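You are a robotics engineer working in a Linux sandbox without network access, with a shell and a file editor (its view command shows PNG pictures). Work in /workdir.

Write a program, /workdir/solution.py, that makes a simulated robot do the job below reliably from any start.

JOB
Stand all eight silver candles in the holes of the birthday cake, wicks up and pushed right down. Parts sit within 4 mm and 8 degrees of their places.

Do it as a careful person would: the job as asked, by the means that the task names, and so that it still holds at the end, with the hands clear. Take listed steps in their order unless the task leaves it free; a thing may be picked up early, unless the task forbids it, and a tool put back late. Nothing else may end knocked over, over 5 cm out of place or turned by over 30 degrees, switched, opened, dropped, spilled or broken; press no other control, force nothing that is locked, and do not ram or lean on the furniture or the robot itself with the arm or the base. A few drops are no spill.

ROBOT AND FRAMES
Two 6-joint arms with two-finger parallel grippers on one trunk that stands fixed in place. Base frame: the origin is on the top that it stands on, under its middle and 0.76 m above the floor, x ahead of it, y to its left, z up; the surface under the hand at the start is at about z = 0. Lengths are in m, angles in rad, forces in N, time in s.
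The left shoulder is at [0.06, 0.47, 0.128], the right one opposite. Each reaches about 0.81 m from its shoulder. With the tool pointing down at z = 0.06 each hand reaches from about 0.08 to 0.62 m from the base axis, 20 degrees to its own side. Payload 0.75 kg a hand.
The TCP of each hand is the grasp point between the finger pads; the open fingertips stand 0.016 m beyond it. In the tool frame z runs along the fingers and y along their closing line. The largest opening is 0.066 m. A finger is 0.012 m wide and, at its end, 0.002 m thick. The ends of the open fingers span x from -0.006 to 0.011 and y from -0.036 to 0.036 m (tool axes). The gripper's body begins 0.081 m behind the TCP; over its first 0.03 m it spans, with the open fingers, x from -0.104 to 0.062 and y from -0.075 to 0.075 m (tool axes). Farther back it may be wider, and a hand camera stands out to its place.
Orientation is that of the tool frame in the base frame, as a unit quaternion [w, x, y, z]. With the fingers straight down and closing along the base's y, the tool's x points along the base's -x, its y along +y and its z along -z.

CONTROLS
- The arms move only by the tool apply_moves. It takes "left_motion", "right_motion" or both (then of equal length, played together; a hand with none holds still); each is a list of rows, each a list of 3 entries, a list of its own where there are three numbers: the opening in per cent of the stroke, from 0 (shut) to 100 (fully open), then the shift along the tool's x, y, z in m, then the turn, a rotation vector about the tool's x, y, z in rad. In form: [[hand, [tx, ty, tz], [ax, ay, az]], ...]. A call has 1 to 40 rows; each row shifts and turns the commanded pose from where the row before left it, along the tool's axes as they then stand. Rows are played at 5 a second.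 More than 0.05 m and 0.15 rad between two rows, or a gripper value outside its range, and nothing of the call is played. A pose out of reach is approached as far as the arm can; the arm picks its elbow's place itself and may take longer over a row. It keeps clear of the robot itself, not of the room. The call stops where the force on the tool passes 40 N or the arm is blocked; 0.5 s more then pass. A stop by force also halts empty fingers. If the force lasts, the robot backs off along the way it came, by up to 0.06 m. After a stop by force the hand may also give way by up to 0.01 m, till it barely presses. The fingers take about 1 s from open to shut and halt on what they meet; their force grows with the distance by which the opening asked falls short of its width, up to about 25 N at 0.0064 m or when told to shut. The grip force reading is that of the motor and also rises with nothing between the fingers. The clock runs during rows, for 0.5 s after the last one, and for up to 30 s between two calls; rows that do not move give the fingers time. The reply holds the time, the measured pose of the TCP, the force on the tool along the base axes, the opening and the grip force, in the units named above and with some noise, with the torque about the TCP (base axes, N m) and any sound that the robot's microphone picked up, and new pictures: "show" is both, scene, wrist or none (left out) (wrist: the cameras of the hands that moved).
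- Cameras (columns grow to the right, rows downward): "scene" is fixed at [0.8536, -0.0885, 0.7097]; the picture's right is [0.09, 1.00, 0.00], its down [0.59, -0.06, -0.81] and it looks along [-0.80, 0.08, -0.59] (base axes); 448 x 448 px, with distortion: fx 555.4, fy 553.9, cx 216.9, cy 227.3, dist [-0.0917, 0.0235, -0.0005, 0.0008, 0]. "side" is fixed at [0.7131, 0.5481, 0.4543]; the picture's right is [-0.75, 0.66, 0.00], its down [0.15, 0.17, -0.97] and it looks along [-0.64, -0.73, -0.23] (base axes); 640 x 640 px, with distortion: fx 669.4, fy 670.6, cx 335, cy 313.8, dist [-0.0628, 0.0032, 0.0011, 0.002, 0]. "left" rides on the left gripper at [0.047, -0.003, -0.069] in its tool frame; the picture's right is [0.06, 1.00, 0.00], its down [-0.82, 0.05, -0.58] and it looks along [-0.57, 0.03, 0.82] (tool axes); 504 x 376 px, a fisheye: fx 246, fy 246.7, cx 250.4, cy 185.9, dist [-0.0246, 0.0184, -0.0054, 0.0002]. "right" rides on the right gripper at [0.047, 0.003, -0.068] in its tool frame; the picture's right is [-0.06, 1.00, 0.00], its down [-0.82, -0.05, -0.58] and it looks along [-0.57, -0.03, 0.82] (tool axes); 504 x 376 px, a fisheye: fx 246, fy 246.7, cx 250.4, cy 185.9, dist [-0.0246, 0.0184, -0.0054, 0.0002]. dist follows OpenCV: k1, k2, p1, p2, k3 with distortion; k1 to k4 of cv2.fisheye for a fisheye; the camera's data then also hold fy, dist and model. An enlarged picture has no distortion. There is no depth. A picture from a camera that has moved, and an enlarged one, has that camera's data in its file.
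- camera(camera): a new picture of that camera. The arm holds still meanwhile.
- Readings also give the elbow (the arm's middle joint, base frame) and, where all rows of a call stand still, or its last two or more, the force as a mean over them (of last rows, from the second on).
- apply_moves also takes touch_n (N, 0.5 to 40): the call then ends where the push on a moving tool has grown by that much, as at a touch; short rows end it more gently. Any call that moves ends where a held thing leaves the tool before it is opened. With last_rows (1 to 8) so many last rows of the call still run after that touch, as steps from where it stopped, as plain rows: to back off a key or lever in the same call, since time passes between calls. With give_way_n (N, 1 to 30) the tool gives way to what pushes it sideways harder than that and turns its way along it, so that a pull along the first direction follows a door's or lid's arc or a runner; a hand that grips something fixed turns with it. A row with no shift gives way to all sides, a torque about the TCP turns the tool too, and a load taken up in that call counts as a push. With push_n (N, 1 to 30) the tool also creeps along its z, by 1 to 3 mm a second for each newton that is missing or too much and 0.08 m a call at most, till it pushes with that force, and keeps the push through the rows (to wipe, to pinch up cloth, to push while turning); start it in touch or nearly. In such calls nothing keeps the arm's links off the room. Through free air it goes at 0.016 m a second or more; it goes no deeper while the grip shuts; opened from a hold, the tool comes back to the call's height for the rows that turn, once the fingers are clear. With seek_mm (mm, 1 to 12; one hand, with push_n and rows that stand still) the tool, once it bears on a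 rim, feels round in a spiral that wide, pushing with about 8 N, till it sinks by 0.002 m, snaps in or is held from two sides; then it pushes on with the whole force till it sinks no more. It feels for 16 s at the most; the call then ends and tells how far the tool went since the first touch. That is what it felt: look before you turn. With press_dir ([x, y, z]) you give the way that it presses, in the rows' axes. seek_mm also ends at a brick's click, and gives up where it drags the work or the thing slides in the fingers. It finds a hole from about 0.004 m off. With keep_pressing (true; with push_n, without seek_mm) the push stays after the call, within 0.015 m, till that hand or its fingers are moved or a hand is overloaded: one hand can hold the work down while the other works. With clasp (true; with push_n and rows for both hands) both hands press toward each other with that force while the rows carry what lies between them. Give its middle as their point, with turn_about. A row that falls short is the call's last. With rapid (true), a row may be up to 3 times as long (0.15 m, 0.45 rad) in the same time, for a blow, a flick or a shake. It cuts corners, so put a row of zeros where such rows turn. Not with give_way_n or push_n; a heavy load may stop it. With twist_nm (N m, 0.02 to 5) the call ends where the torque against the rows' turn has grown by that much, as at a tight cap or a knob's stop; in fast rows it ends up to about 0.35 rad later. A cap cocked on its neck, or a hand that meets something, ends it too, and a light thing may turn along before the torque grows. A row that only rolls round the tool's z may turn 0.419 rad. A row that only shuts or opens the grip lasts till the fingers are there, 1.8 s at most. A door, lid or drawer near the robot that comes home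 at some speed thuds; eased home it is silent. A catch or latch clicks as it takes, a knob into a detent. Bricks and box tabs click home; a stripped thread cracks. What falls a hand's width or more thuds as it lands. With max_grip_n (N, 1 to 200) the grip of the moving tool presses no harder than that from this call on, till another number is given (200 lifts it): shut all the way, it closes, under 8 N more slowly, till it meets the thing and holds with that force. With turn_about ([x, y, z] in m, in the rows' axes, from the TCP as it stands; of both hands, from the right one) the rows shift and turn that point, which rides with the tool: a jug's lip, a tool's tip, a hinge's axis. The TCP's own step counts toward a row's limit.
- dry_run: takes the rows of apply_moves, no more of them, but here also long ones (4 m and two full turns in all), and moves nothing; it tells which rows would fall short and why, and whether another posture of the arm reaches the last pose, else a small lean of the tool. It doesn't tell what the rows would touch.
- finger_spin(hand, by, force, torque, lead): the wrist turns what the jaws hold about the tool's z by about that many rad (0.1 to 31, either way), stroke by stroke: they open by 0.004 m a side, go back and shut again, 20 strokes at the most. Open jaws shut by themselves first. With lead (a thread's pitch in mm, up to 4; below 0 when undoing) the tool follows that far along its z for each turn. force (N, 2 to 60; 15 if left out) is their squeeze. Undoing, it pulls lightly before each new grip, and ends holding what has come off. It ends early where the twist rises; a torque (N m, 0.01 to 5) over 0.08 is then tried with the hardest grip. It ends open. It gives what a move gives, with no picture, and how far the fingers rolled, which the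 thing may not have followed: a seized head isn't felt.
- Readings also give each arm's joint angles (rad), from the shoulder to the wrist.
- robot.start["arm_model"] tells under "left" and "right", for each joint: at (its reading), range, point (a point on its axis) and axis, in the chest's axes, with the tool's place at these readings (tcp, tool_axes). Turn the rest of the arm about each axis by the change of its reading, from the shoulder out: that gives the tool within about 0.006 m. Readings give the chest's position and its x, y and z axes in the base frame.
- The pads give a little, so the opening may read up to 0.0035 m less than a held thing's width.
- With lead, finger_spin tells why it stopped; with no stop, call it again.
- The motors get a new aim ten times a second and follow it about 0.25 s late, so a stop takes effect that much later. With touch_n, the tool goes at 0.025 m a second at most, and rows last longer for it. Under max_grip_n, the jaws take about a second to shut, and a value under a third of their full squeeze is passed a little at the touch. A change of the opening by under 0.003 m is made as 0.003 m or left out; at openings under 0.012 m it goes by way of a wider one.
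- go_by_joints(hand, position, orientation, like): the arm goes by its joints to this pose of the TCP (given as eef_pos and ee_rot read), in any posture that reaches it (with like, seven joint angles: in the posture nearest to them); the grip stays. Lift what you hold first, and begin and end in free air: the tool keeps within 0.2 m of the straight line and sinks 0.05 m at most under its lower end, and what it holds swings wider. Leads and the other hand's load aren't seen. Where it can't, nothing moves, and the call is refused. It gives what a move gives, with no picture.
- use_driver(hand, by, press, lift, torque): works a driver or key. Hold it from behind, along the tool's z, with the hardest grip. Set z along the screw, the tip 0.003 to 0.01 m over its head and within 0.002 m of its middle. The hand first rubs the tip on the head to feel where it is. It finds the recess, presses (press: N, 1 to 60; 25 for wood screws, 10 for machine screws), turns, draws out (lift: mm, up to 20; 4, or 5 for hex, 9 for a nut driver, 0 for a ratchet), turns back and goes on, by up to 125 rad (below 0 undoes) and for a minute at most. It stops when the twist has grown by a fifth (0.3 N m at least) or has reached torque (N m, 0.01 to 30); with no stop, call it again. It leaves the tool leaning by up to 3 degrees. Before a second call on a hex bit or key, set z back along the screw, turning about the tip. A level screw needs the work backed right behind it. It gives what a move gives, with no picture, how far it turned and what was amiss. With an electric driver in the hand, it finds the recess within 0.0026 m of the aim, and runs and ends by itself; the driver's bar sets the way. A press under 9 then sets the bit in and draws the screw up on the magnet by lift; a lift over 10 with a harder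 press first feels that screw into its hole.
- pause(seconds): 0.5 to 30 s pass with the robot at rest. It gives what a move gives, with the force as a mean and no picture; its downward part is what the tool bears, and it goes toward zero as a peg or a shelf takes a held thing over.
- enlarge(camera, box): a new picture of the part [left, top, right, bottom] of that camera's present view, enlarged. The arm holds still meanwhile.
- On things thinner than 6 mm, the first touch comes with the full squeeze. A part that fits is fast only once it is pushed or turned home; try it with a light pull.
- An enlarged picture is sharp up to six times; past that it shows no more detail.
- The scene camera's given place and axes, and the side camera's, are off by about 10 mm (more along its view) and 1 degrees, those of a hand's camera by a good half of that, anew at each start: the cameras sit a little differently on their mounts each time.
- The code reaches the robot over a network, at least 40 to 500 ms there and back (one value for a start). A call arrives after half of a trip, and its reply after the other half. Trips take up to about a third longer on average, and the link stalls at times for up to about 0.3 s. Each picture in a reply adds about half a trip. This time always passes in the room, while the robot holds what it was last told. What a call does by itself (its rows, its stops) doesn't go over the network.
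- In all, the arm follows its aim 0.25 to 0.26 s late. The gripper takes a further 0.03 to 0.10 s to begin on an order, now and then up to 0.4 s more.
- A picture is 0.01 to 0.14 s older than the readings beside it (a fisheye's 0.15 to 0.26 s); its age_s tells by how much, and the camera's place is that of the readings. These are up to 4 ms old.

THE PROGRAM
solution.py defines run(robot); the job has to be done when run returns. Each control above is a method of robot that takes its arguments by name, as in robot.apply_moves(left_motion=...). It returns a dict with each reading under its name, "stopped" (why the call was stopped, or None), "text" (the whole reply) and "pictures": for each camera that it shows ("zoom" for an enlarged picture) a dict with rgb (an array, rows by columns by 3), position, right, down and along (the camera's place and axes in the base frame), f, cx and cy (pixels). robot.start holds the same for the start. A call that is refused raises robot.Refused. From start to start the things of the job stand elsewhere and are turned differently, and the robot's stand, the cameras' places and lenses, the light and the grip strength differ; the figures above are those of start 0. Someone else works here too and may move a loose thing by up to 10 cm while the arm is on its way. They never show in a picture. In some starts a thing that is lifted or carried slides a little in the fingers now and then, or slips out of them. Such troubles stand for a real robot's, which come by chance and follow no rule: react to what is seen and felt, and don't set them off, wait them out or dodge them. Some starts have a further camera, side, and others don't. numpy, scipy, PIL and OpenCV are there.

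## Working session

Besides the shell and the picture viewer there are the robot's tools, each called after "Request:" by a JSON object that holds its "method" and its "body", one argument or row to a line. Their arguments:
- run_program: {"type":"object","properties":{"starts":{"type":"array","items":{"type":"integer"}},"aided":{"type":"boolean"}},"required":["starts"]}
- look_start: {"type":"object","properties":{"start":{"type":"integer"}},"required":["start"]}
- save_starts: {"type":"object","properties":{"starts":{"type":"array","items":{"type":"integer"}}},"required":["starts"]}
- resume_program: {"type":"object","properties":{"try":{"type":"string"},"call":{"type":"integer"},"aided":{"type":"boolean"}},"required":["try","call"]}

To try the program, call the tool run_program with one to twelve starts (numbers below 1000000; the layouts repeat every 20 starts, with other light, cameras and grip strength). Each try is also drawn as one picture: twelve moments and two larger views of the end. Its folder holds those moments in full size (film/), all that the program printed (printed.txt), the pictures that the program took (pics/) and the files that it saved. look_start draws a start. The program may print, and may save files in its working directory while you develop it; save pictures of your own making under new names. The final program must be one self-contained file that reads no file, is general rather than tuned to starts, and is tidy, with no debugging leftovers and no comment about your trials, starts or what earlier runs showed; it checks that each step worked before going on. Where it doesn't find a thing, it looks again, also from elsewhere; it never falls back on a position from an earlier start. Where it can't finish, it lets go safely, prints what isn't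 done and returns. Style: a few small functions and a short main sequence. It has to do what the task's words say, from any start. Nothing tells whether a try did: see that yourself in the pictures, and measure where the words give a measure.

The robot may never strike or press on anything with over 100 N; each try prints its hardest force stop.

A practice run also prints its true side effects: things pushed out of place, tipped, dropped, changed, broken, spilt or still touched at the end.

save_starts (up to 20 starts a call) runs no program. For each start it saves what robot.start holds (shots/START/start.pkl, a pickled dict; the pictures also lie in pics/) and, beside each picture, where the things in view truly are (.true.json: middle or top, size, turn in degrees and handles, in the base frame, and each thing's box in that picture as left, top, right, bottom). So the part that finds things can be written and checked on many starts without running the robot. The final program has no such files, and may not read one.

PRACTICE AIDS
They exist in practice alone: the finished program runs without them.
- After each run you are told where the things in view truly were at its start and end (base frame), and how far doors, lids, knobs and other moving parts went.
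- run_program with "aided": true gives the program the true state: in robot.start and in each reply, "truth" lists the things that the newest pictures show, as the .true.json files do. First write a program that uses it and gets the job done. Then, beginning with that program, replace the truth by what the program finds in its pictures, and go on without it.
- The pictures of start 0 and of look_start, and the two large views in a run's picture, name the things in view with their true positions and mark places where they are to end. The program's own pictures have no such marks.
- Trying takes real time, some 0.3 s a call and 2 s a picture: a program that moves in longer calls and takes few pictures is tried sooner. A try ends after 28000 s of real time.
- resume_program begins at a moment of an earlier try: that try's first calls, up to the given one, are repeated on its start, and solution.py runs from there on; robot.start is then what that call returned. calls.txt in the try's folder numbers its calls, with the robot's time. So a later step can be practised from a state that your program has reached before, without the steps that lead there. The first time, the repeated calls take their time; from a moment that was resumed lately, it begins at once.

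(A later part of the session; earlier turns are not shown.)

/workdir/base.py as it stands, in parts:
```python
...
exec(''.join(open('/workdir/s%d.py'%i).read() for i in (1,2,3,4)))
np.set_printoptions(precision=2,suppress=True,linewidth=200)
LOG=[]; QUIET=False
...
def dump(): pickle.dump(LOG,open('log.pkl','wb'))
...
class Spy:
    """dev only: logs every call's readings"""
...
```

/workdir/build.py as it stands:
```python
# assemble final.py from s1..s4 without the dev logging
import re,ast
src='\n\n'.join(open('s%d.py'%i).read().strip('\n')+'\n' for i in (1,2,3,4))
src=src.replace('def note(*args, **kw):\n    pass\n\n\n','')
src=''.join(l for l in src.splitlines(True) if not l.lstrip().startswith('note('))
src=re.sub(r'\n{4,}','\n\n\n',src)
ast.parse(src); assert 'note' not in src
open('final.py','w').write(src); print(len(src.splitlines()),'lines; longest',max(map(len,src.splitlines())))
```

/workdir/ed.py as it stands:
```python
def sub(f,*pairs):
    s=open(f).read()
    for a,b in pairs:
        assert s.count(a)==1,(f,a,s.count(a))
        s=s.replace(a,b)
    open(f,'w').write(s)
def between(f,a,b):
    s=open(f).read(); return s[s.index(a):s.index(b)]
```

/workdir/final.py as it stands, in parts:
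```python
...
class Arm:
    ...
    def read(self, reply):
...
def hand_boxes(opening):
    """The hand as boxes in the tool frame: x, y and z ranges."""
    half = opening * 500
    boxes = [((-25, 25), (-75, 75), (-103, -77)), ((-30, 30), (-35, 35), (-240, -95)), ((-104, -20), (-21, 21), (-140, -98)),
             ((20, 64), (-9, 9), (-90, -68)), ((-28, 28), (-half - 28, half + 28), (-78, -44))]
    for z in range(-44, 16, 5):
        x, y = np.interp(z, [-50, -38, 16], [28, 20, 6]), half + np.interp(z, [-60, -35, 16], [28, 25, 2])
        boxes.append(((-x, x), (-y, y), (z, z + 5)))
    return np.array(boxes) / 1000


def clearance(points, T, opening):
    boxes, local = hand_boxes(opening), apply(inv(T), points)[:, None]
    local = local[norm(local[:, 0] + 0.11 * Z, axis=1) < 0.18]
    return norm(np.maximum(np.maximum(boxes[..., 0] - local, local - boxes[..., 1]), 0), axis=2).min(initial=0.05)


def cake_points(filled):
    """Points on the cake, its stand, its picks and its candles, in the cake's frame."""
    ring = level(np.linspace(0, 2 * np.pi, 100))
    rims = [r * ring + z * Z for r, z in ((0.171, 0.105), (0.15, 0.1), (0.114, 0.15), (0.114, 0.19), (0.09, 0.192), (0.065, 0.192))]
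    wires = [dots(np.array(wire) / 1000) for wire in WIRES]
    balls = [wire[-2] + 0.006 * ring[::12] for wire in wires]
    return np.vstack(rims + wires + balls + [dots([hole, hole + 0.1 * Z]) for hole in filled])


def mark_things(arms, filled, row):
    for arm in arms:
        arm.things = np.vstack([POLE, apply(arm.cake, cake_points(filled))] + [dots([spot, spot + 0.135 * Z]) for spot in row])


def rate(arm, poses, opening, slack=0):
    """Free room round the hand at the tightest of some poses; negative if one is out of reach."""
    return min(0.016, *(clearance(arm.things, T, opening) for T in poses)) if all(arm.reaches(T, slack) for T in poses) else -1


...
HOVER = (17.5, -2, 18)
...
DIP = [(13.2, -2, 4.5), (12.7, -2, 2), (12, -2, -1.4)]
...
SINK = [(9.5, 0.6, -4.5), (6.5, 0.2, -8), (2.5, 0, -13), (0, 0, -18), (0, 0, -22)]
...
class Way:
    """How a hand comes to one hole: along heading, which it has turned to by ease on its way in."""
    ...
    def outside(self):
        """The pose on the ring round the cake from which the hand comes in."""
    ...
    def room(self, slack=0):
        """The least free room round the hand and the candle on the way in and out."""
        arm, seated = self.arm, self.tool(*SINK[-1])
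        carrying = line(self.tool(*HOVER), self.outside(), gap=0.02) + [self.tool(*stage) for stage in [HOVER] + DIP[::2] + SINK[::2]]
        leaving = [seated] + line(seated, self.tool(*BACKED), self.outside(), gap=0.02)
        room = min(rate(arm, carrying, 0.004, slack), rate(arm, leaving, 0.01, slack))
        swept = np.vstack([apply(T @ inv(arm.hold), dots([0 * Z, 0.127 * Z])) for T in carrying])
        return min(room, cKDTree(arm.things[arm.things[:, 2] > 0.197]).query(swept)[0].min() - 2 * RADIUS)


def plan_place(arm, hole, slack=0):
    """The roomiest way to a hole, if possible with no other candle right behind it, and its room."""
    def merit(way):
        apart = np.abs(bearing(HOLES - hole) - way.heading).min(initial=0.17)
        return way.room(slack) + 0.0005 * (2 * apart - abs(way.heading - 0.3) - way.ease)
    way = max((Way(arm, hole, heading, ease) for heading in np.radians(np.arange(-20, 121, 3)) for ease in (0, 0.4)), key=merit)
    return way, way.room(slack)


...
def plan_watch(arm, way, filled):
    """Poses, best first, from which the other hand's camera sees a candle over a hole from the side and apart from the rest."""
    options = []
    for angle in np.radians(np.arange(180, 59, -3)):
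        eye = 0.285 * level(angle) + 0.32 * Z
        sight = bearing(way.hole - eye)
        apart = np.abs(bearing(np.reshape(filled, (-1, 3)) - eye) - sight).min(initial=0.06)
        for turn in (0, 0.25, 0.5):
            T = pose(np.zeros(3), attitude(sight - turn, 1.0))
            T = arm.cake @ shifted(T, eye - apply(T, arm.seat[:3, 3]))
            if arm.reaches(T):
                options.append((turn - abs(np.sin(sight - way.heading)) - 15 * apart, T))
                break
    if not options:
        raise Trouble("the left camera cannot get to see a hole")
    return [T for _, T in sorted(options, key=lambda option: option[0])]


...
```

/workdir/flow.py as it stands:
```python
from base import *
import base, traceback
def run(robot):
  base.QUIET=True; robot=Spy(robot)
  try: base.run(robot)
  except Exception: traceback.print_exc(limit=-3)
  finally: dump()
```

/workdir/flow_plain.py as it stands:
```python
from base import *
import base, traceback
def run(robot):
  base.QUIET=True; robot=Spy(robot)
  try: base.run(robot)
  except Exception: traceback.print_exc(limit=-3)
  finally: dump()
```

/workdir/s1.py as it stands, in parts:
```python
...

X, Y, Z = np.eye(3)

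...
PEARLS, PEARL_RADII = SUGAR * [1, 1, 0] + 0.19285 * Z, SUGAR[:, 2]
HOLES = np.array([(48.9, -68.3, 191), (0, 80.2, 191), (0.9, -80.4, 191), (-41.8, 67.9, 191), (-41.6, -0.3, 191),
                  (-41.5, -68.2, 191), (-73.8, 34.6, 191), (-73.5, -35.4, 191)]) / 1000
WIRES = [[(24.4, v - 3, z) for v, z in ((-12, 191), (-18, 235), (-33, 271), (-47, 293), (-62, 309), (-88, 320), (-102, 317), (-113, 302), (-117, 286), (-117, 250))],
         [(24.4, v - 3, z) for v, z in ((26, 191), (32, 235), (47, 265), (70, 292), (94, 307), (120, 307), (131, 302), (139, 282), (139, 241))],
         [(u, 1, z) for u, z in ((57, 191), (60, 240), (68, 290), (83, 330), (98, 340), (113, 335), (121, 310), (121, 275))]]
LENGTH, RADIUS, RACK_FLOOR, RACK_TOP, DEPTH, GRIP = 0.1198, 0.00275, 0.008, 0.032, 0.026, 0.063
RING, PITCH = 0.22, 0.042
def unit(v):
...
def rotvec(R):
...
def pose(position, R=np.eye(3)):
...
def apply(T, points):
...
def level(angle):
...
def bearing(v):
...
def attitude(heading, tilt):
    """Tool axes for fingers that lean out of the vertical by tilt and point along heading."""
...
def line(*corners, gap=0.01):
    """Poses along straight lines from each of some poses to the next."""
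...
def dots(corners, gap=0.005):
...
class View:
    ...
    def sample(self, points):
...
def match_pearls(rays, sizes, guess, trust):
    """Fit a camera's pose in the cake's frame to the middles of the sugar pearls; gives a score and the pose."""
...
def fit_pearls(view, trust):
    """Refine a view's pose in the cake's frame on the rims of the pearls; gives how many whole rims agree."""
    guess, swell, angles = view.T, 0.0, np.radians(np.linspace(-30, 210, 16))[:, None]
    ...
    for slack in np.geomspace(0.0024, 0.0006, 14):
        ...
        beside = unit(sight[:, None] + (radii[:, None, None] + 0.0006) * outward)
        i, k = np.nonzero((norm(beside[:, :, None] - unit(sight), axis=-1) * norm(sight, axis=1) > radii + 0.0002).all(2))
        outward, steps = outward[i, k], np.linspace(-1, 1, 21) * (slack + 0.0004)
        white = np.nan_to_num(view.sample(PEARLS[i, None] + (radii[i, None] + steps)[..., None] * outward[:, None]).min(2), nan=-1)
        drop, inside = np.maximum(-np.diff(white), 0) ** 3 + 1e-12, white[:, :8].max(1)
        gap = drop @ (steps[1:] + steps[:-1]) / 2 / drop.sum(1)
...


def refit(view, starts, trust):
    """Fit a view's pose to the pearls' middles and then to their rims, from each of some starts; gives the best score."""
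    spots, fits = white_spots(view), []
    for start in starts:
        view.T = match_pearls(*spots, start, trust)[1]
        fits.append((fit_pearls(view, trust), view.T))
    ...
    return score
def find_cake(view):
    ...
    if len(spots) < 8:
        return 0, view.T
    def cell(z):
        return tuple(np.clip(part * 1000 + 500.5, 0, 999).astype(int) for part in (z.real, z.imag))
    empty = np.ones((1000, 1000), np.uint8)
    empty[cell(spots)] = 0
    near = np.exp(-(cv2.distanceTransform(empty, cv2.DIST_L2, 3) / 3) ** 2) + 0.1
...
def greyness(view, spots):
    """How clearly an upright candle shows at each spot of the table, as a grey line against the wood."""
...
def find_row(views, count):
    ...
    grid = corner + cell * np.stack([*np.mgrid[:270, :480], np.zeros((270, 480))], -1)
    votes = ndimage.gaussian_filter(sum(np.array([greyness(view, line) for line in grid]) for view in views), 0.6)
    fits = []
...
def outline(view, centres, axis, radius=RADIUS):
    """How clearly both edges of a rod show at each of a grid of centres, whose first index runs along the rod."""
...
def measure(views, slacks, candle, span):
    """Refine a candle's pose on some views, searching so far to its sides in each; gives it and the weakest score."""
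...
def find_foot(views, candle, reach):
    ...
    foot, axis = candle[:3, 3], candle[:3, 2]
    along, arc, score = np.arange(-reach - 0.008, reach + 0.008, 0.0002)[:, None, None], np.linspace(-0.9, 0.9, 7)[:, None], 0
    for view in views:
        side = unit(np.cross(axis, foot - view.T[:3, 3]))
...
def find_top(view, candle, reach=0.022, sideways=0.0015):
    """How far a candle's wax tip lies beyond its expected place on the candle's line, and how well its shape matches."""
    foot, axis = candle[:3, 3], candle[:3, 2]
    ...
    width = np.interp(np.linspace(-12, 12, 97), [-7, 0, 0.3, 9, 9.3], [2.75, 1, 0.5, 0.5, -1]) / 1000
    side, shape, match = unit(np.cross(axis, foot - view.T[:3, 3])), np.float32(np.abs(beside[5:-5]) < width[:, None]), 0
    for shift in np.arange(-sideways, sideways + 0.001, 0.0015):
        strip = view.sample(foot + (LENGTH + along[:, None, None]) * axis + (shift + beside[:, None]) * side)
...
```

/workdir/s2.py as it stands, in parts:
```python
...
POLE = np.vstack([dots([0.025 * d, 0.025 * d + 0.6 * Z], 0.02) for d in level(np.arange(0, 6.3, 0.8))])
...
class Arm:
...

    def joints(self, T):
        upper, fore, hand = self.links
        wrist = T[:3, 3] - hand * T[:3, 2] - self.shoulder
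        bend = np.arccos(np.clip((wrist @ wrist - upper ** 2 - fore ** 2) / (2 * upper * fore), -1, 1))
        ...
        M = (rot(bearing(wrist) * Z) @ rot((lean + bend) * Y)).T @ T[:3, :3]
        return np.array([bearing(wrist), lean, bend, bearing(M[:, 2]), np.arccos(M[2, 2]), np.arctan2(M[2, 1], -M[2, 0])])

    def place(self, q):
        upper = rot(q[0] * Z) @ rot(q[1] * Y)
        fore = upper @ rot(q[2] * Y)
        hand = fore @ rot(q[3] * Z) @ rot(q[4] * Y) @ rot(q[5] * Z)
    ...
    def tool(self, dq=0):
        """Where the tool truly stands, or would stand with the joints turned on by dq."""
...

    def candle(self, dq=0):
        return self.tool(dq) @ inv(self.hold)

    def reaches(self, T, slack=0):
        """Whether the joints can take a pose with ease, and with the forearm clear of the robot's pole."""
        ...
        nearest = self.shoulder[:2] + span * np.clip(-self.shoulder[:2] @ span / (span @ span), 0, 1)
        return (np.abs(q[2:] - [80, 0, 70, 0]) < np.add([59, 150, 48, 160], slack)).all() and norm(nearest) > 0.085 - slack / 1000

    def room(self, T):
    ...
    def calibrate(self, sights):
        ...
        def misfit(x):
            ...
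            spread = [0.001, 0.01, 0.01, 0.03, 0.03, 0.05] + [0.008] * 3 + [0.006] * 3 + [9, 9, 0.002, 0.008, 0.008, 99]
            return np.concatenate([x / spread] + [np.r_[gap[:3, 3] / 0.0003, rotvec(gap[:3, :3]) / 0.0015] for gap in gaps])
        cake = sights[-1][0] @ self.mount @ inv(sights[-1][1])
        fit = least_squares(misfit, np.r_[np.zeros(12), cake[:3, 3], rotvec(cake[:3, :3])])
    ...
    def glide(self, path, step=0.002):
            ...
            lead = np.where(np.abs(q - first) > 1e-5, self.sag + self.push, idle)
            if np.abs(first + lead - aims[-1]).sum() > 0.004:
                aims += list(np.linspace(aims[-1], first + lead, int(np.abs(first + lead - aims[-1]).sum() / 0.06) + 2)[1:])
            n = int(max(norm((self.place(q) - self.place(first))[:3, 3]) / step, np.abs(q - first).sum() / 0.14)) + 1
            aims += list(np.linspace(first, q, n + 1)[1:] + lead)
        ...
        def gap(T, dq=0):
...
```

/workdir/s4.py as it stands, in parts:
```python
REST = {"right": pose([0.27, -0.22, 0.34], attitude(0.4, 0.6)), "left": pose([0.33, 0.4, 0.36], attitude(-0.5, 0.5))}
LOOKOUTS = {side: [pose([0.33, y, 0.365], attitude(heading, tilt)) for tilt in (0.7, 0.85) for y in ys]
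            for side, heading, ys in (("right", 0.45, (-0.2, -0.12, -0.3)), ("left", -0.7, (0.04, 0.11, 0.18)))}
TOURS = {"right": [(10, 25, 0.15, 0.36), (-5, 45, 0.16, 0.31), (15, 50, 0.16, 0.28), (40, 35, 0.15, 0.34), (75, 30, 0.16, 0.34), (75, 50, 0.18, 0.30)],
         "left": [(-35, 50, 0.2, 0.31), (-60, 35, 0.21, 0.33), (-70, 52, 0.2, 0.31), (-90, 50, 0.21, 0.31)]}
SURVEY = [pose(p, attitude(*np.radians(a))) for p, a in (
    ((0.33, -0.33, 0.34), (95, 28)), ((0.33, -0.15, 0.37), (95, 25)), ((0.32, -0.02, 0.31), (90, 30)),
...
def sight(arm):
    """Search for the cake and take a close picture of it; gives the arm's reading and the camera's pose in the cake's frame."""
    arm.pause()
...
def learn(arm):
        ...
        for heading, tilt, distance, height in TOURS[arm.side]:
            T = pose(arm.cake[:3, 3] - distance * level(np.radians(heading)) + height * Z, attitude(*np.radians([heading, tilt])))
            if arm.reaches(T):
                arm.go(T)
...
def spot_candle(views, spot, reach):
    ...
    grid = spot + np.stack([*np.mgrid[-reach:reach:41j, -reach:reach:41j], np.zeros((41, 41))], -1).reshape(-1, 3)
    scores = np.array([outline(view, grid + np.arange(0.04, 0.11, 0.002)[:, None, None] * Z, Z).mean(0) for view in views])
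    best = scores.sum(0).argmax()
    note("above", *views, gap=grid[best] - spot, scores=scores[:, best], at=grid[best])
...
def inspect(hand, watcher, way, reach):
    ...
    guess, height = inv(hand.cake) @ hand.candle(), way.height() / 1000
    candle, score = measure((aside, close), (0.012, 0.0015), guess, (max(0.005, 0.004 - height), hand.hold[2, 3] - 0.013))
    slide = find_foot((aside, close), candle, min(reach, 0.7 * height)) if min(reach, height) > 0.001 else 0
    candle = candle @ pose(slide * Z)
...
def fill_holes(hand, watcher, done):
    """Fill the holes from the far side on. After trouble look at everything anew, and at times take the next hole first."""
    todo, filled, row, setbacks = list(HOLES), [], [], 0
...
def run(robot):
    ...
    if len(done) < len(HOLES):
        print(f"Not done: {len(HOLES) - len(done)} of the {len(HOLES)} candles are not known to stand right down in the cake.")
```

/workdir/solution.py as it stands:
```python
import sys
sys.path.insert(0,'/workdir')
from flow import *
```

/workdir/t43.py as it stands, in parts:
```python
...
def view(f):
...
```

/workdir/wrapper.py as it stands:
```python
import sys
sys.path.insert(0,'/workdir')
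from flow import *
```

```bash
cd /workdir && mkdir -p bak5 && cp s1.py s2.py s3.py s4.py bak5/ && cat > e60.py <<'EOF'
from ed import *
sub('s1.py',
(between('s1.py','WIRES = [[','LENGTH, RADIUS'),
'''WIRES = [[(24.4, y, z) for y, z in ((-15, 191), (-21, 235), (-36, 271), (-50, 293), (-65, 309), (-91, 320),
                                    (-105, 317), (-116, 302), (-120, 286), (-120, 250))],
         [(24.4, y, z) for y, z in ((23, 191), (29, 235), (44, 265), (67, 292), (91, 307), (117, 307), (128, 302),
                                    (136, 282), (136, 241))],
         [(x, 1, z) for x, z in ((57, 191), (60, 240), (68, 290), (83, 330), (98, 340), (113, 335), (121, 310),
                                 (121, 275))]]
'''),
('''        i, k = np.nonzero((norm(beside[:, :, None] - unit(sight), axis=-1) * norm(sight, axis=1) > radii + 0.0002).all(2))
''','''        apart = norm(beside[:, :, None] - unit(sight), axis=-1) * norm(sight, axis=1)
        i, k = np.nonzero((apart > radii + 0.0002).all(2))
'''),
('''        white = np.nan_to_num(view.sample(PEARLS[i, None] + (radii[i, None] + steps)[..., None] * outward[:, None]).min(2), nan=-1)
''','''        spokes = PEARLS[i, None] + (radii[i, None] + steps)[..., None] * outward[:, None]
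        white = np.nan_to_num(view.sample(spokes).min(2), nan=-1)
'''),
('''"""Fit a view's pose to the pearls' middles and then to their rims, from each of some starts; gives the best score."""''',
 '''"""Fit a view's pose to the pearls' middles and then their rims, from each of some guesses; gives the best score."""'''),
('def refit(view, starts, trust):','def refit(view, guesses, trust):'),
('''    for start in starts:
        view.T = match_pearls(*spots, start, trust)[1]''','''    for guess in guesses:
        view.T = match_pearls(*spots, guess, trust)[1]'''),
('''    along, arc, score = np.arange(-reach - 0.008, reach + 0.008, 0.0002)[:, None, None], np.linspace(-0.9, 0.9, 7)[:, None], 0
''','''    along = np.arange(-reach - 0.008, reach + 0.008, 0.0002)[:, None, None]
    arc, score = np.linspace(-0.9, 0.9, 7)[:, None], 0
'''),
('''"""How far a candle's wax tip lies beyond its expected place on the candle's line, and how well its shape matches."""''',
 '''"""How far a candle's wax tip lies beyond its expected place on its line, and how well its shape matches."""'''),
('''    side, shape, match = unit(np.cross(axis, foot - view.T[:3, 3])), np.float32(np.abs(beside[5:-5]) < width[:, None]), 0
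''','''    shape = np.float32(np.abs(beside[5:-5]) < width[:, None])
    side, match = unit(np.cross(axis, foot - view.T[:3, 3])), 0
'''),
('''        return 0, view.T
    def cell(z):
        return tuple(np.clip(part * 1000 + 500.5, 0, 999).astype(int) for part in (z.real, z.imag))
''','''        return 0, view.T

    def cell(z):
        return tuple(np.clip(part * 1000 + 500.5, 0, 999).astype(int) for part in (z.real, z.imag))
'''),
('''    votes = ndimage.gaussian_filter(sum(np.array([greyness(view, line) for line in grid]) for view in views), 0.6)''',
 '''    votes = ndimage.gaussian_filter(sum(np.array([greyness(view, spots) for spots in grid]) for view in views), 0.6)'''),
)
sub('s2.py',
('''        return np.array([bearing(wrist), lean, bend, bearing(M[:, 2]), np.arccos(M[2, 2]), np.arctan2(M[2, 1], -M[2, 0])])
''','''        return np.array([bearing(wrist), lean, bend,
                         bearing(M[:, 2]), np.arccos(M[2, 2]), np.arctan2(M[2, 1], -M[2, 0])])
'''),
('''        return (np.abs(q[2:] - [80, 0, 70, 0]) < np.add([59, 150, 48, 160], slack)).all() and norm(nearest) > 0.085 - slack / 1000
''','''        easy = np.abs(q[2:] - [80, 0, 70, 0]) < np.add([59, 150, 48, 160], slack)
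        return easy.all() and norm(nearest) > 0.085 - slack / 1000
'''),
('''            return np.concatenate([x / spread] + [np.r_[gap[:3, 3] / 0.0003, rotvec(gap[:3, :3]) / 0.0015] for gap in gaps])
''','''            errors = [np.r_[gap[:3, 3] / 0.0003, rotvec(gap[:3, :3]) / 0.0015] for gap in gaps]
            return np.concatenate([x / spread] + errors)
'''),
('''            if np.abs(first + lead - aims[-1]).sum() > 0.004:
                aims += list(np.linspace(aims[-1], first + lead, int(np.abs(first + lead - aims[-1]).sum() / 0.06) + 2)[1:])
''','''            backlash = np.abs(first + lead - aims[-1]).sum()
            if backlash > 0.004:
                aims += list(np.linspace(aims[-1], first + lead, int(backlash / 0.06) + 2)[1:])
'''),
('''    def joints(self, T):
''','''    def joints(self, T):
        """The joint angles of an ideal arm whose tool stands at T."""
'''),
('''    def place(self, q):
''','''    def place(self, q):
        """The tool's pose on an ideal arm with the joint angles q."""
'''),
('''    def candle(self, dq=0):
''','''    def candle(self, dq=0):
        """The same for the held candle."""
'''),
)
sub('s3.py',
('''    boxes = [((-25, 25), (-75, 75), (-103, -77)), ((-30, 30), (-35, 35), (-240, -95)), ((-104, -20), (-21, 21), (-140, -98)),
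             ((20, 64), (-9, 9), (-90, -68)), ((-28, 28), (-half - 28, half + 28), (-78, -44))]
''','''    boxes = [((-25, 25), (-75, 75), (-103, -77)), ((-30, 30), (-35, 35), (-240, -95)),
             ((-104, -20), (-21, 21), (-140, -98)), ((20, 64), (-9, 9), (-90, -68)),
             ((-28, 28), (-half - 28, half + 28), (-78, -44))]
'''),
('''    rims = [r * ring + z * Z for r, z in ((0.171, 0.105), (0.15, 0.1), (0.114, 0.15), (0.114, 0.19), (0.09, 0.192), (0.065, 0.192))]
''','''    profile = (0.171, 0.105), (0.15, 0.1), (0.114, 0.15), (0.114, 0.19), (0.09, 0.192), (0.065, 0.192)
    rims = [r * ring + z * Z for r, z in profile]
'''),
('''    for arm in arms:
        arm.things = np.vstack([POLE, apply(arm.cake, cake_points(filled))] + [dots([spot, spot + 0.135 * Z]) for spot in row])
''','''    """Tell the arms to keep clear of the cake with its filled holes and of the row of candles in the rack."""
    candles = [dots([spot, spot + 0.135 * Z]) for spot in row]
    for arm in arms:
        arm.things = np.vstack([POLE, apply(arm.cake, cake_points(filled)), *candles])
'''),
('''    return min(0.016, *(clearance(arm.things, T, opening) for T in poses)) if all(arm.reaches(T, slack) for T in poses) else -1
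''','''    if not all(arm.reaches(T, slack) for T in poses):
        return -1
    return min(0.016, *(clearance(arm.things, T, opening) for T in poses))
'''),
('''        carrying = line(self.tool(*HOVER), self.outside(), gap=0.02) + [self.tool(*stage) for stage in [HOVER] + DIP[::2] + SINK[::2]]
''','''        carrying = line(self.tool(*HOVER), self.outside(), gap=0.02)
        carrying += [self.tool(*stage) for stage in [HOVER] + DIP[::2] + SINK[::2]]
'''),
('''    way = max((Way(arm, hole, heading, ease) for heading in np.radians(np.arange(-20, 121, 3)) for ease in (0, 0.4)), key=merit)
''','''    headings = np.radians(np.arange(-20, 121, 3))
    way = max((Way(arm, hole, heading, ease) for heading in headings for ease in (0, 0.4)), key=merit)
'''),
('''"""Poses, best first, from which the other hand's camera sees a candle over a hole from the side and apart from the rest."""''',
 '''"""Poses, best first, from which a camera sees the candle over a hole from the side and apart from the rest."""'''),
('''def clearance(points, T, opening):
''','''def clearance(points, T, opening):
    """The distance from the hand at T to the nearest of some points."""
'''),
)
sub('s4.py',
('''REST = {''','''# Poses to wait in, to search for the cake from, to look at it from (heading, tilt, distance, height), and to see the rack.
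REST = {'''.replace('# Poses to wait in, to search for the cake from, to look at it from (heading, tilt, distance, height), and to see the rack.',
 '# Where the hands wait, search for the cake, look at it (heading, tilt, distance, height) and look for the rack.')),
('''TOURS = {"right": [(10, 25, 0.15, 0.36), (-5, 45, 0.16, 0.31), (15, 50, 0.16, 0.28), (40, 35, 0.15, 0.34), (75, 30, 0.16, 0.34), (75, 50, 0.18, 0.30)],
''','''TOURS = {"right": [(10, 25, 0.15, 0.36), (-5, 45, 0.16, 0.31), (15, 50, 0.16, 0.28), (40, 35, 0.15, 0.34),
                   (75, 30, 0.16, 0.34), (75, 50, 0.18, 0.30)],
'''),
('''"""Search for the cake and take a close picture of it; gives the arm's reading and the camera's pose in the cake's frame."""''',
 '''"""Look for the cake; gives a list with the arm's reading and the camera's pose in the cake's frame, if it shows."""'''),
('''            T = pose(arm.cake[:3, 3] - distance * level(np.radians(heading)) + height * Z, attitude(*np.radians([heading, tilt])))
''','''            heading, tilt = np.radians([heading, tilt])
            T = pose(arm.cake[:3, 3] - distance * level(heading) + height * Z, attitude(heading, tilt))
'''),
('''    scores = np.array([outline(view, grid + np.arange(0.04, 0.11, 0.002)[:, None, None] * Z, Z).mean(0) for view in views])
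''','''    centres = grid + np.arange(0.04, 0.11, 0.002)[:, None, None] * Z
    scores = np.array([outline(view, centres, Z).mean(0) for view in views])
'''),
('''    candle, score = measure((aside, close), (0.012, 0.0015), guess, (max(0.005, 0.004 - height), hand.hold[2, 3] - 0.013))
''','''    span = max(0.005, 0.004 - height), hand.hold[2, 3] - 0.013
    candle, score = measure((aside, close), (0.012, 0.0015), guess, span)
'''),
('''"""Fill the holes from the far side on. After trouble look at everything anew, and at times take the next hole first."""''',
 '''"""Fill the holes from the far side on. After trouble look at everything anew, and at times change their order."""'''),
('''        print(f"Not done: {len(HOLES) - len(done)} of the {len(HOLES)} candles are not known to stand right down in the cake.")
''','''        print(f"Not done: only {len(done)} of the {len(HOLES)} candles are known to stand right down in the cake.")
'''),
)
EOF
python e60.py && python build.py && awk 'length>120{print FNR": "$0}' final.py; time python t42.py 0 2
```

```text
982 lines; longest 120
0 -0.17 [ 0.19 -0.16] -22 [ 0.25 -0.02] |H|G|F|E|D|C|B|A
1 -0.07 [ 0.24 -0.04] 21 [0.18 0.09] |H way1 way4 way3|G|F|E|D|C|B|A
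real	0m31.663s
user	0m31.613s
sys	0m0.088s
```

```bash
cd /workdir && cat > chk.py <<'EOF'
import ast,builtins,collections
src=open('final.py').read(); t=ast.parse(src)
loads=collections.Counter(n.id for n in ast.walk(t) if isinstance(n,ast.Name) and isinstance(n.ctx,ast.Load))
attrs=collections.Counter(n.attr for n in ast.walk(t) if isinstance(n,ast.Attribute) and isinstance(n.ctx,ast.Load))
top=set()
for n in t.body:
    if isinstance(n,(ast.FunctionDef,ast.ClassDef)): top.add(n.name)
    elif isinstance(n,ast.Assign): top|={m.id for x in n.targets for m in ast.walk(x) if isinstance(m,ast.Name)}
    elif isinstance(n,(ast.Import,ast.ImportFrom)): top|={(a.asname or a.name) for a in n.names}
print('unused top',[x for x in top if not loads[x]])
for c in t.body:
    if isinstance(c,ast.ClassDef):
        print(c.name,'unused methods',[m.name for m in c.body if isinstance(m,ast.FunctionDef) and not attrs[m.name] and m.name!='__init__'])
st={n.attr for n in ast.walk(t) if isinstance(n,ast.Attribute) and isinstance(n.ctx,ast.Store)}
print('attrs never read',[a for a in st if not attrs[a]])
for f in ast.walk(t):
    if isinstance(f,ast.FunctionDef):
        S={n.id for n in ast.walk(f) if isinstance(n,ast.Name) and isinstance(n.ctx,ast.Store)}|{a.arg for g in ast.walk(f) if isinstance(g,(ast.FunctionDef,ast.Lambda)) for a in g.args.args+([g.args.vararg] if g.args.vararg else [])}|{g.name for g in ast.walk(f) if isinstance(g,(ast.FunctionDef,ast.ExceptHandler)) and g is not f}
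        L={n.id for n in ast.walk(f) if isinstance(n,ast.Name) and isinstance(n.ctx,ast.Load)}
        un=S-L-{'_','self'}; und=L-S-top-set(dir(builtins))
        if un or und: print(f.name,'unused',un,'free',und)
print(sorted([(f.end_lineno-f.lineno+1,f.name) for f in ast.walk(t) if isinstance(f,ast.FunctionDef)])[-8:])
EOF
python chk.py; grep -n "open(\|pickle\|truth\|import " final.py
```

```text
unused top ['run', 'X']
View unused methods []
Trouble unused methods []
Arm unused methods []
Way unused methods []
attrs never read []
line unused set() free {'gap'}
merit unused set() free {'slack', 'hole'}
option unused set() free {'way', 'spot', 'arm'}
parts unused set() free {'self'}
misfit unused set() free {'sights', 'self', 'parts'}
gap unused set() free {'self'}
[(19, 'plant'), (20, 'dip'), (22, 'inspect'), (23, 'fill_holes'), (23, 'fit_pearls'), (23, 'match_pearls'), (27, 'find_cake'), (28, 'fetch')]
7:from contextlib import suppress
9:import cv2
10:import numpy as np
11:from numpy.linalg import inv, norm
12:from scipy import ndimage
13:from scipy.optimize import least_squares
14:from scipy.spatial import cKDTree
15:from scipy.spatial.transform import Rotation
```

```bash
cd /workdir && python - <<'EOF'
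from ed import *
sub('s1.py',('X, Y, Z = np.eye(3)','Y, Z = np.eye(3)[1:]'))
sub('base.py',("np.set_printoptions","X=np.eye(3)[0]\nnp.set_printoptions"))
EOF
cat > flow_G.py <<'EOF'
from base import *
import base, traceback
def run(robot):
  base.QUIET=True; robot=Spy(robot)
  real=base.excess; n=[0]
  def fake(hand,way):
    n[0]+=1; h=real(hand,way)
    print('excess',n[0],round(h*1000,1),'fake' if n[0] in (1,4,8) else '')
    return 0.005 if n[0] in (1,4,8) else h
  base.excess=fake
  try: base.run(robot)
  except Exception: traceback.print_exc(limit=-3)
  finally: dump()
EOF
cp flow_G.py flow.py; cp wrapper.py solution.py; python build.py
```

```text
982 lines; longest 120
```

Request:
{"method": "run_program", "body": {
  "starts": [55],
  "aided": true
}}

```text
start 55: the program ran to its end; ended at 1215 s after 592 calls; force stops 0; side effects: none; picture: runs/051_start55/film.png
truly, at the start (base frame, m): silver birthday candle middle [0.229, 0.114, 0.072], turned -179.0 degrees; silver birthday candle middle [0.23, 0.072, 0.072], turned -179.0 degrees; silver birthday candle middle [0.231, 0.03, 0.072], turned -179.0 degrees; silver birthday candle middle [0.232, -0.012, 0.072], turned -179.0 degrees; silver birthday candle middle [0.233, -0.054, 0.072], turned -179.0 degrees; silver birthday candle middle [0.234, -0.096, 0.072], turned -179.0 degrees; silver birthday candle middle [0.235, -0.138, 0.072], turned -179.0 degrees; silver birthday candle middle [0.236, -0.18, 0.072], turned -179.0 degrees; pearl cake pick middle [0.496, -0.188, 0.242], turned -90.0 degrees; chocolate birthday cake middle [0.47, -0.12, 0.157], turned 0.0 degrees; pearl cake pick middle [0.496, -0.04, 0.237], turned 90.0 degrees; pearl cake pick middle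 [0.561, -0.116, 0.252], turned 0.0 degrees; greeting card middle [0.501, 0.47, 0.074], turned -85.0 degrees; glass cake stand middle [0.47, -0.12, 0.053], turned 180.0 degrees; black mobile phone middle [0.29, 0.39, 0.005], turned -80.0 degrees; phone side button middle [0.324, 0.358, 0.005], slid to -0.0 (shut 0.0, open 0.001)
truly, at the end (base frame, m): silver birthday candle middle [0.397, -0.156, 0.229], turned 151.0 degrees; silver birthday candle middle [0.398, -0.086, 0.229], turned 179.0 degrees; silver birthday candle middle [0.429, -0.189, 0.229], turned 161.0 degrees; silver birthday candle middle [0.429, -0.122, 0.229], turned 170.0 degrees; silver birthday candle middle [0.43, -0.054, 0.229], turned -178.0 degrees; silver birthday candle middle [0.47, -0.202, 0.229], turned -153.0 degrees; silver birthday candle middle [0.472, -0.042, 0.229], turned -177.0 degrees; silver birthday candle middle [0.519, -0.191, 0.229], turned -156.0 degrees; pearl cake pick middle [0.506, -0.189, 0.241], turned -79.0 degrees; chocolate birthday cake middle [0.469, -0.122, 0.157], turned -1.0 degrees; pearl cake pick middle [0.56, -0.125, 0.252], turned -12.0 degrees; pearl cake pick middle [0.508, -0.043, 0.236], turned 78.0 degrees; greeting card middle [0.501, 0.47, 0.074], turned -85.0 degrees; lighter safety slide middle [0.285, -0.33, 0.011], slid to -0.0 (shut 0.0, open 0.008); glass cake stand middle [0.47, -0.121, 0.053], turned 180.0 degrees; red candle lighter middle [0.305, -0.354, 0.011], turned 20.0 degrees
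truly, parts that move: phone side button slides from 0 (shut) to 1 (open) mm: -0 at the start, -0 to -0 on the way, -0 at the end; lighter safety slide slides from 0 (shut) to 8 (open) mm: -0 at the start, -0 to -0 on the way, -0 at the end; lighter trigger slides from 0 (shut) to 7 (open) mm: -0 at the start, -0 to -0 on the way, -0 at the end; camera shutter button slides from 0 (shut) to 2 (open) mm: -0 at the start, -0 to -0 on the way, -0 at the end; camera power button slides from 0 (shut) to 2 (open) mm: -0 at the start, -0 to -0 on the way, -0 at the end; camera battery flap turns from 0 (shut) to 110 (open) degrees: 0 at the start, 0 to 0 on the way, 0 at the end; candle box lid turns from 0 (shut) to 170 (open) degrees: -0 at the start, -0 to -0 on the way, -0 at the end
excess 1 -2.7 fake
excess 2 -1.2 
excess 3 -1.5 
excess 4 -1.0 fake
excess 5 -2.2 
excess 6 -1.2 
excess 7 -2.2 
excess 8 -0.7 fake
excess 9 -2.7 
excess 10 -1.5 
excess 11 -2.5
```

```bash
cd /workdir && cp flow_plain.py flow.py && python build.py && cp final.py solution.py && cp final.py final_v1.py && mkdir -p /tmp/iso && cp solution.py /tmp/iso/ && cd /tmp/iso && python -c "import solution; print(solution.run)"
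```

```text
982 lines; longest 120
<function run at 0x7ffa0e89bba0>
```

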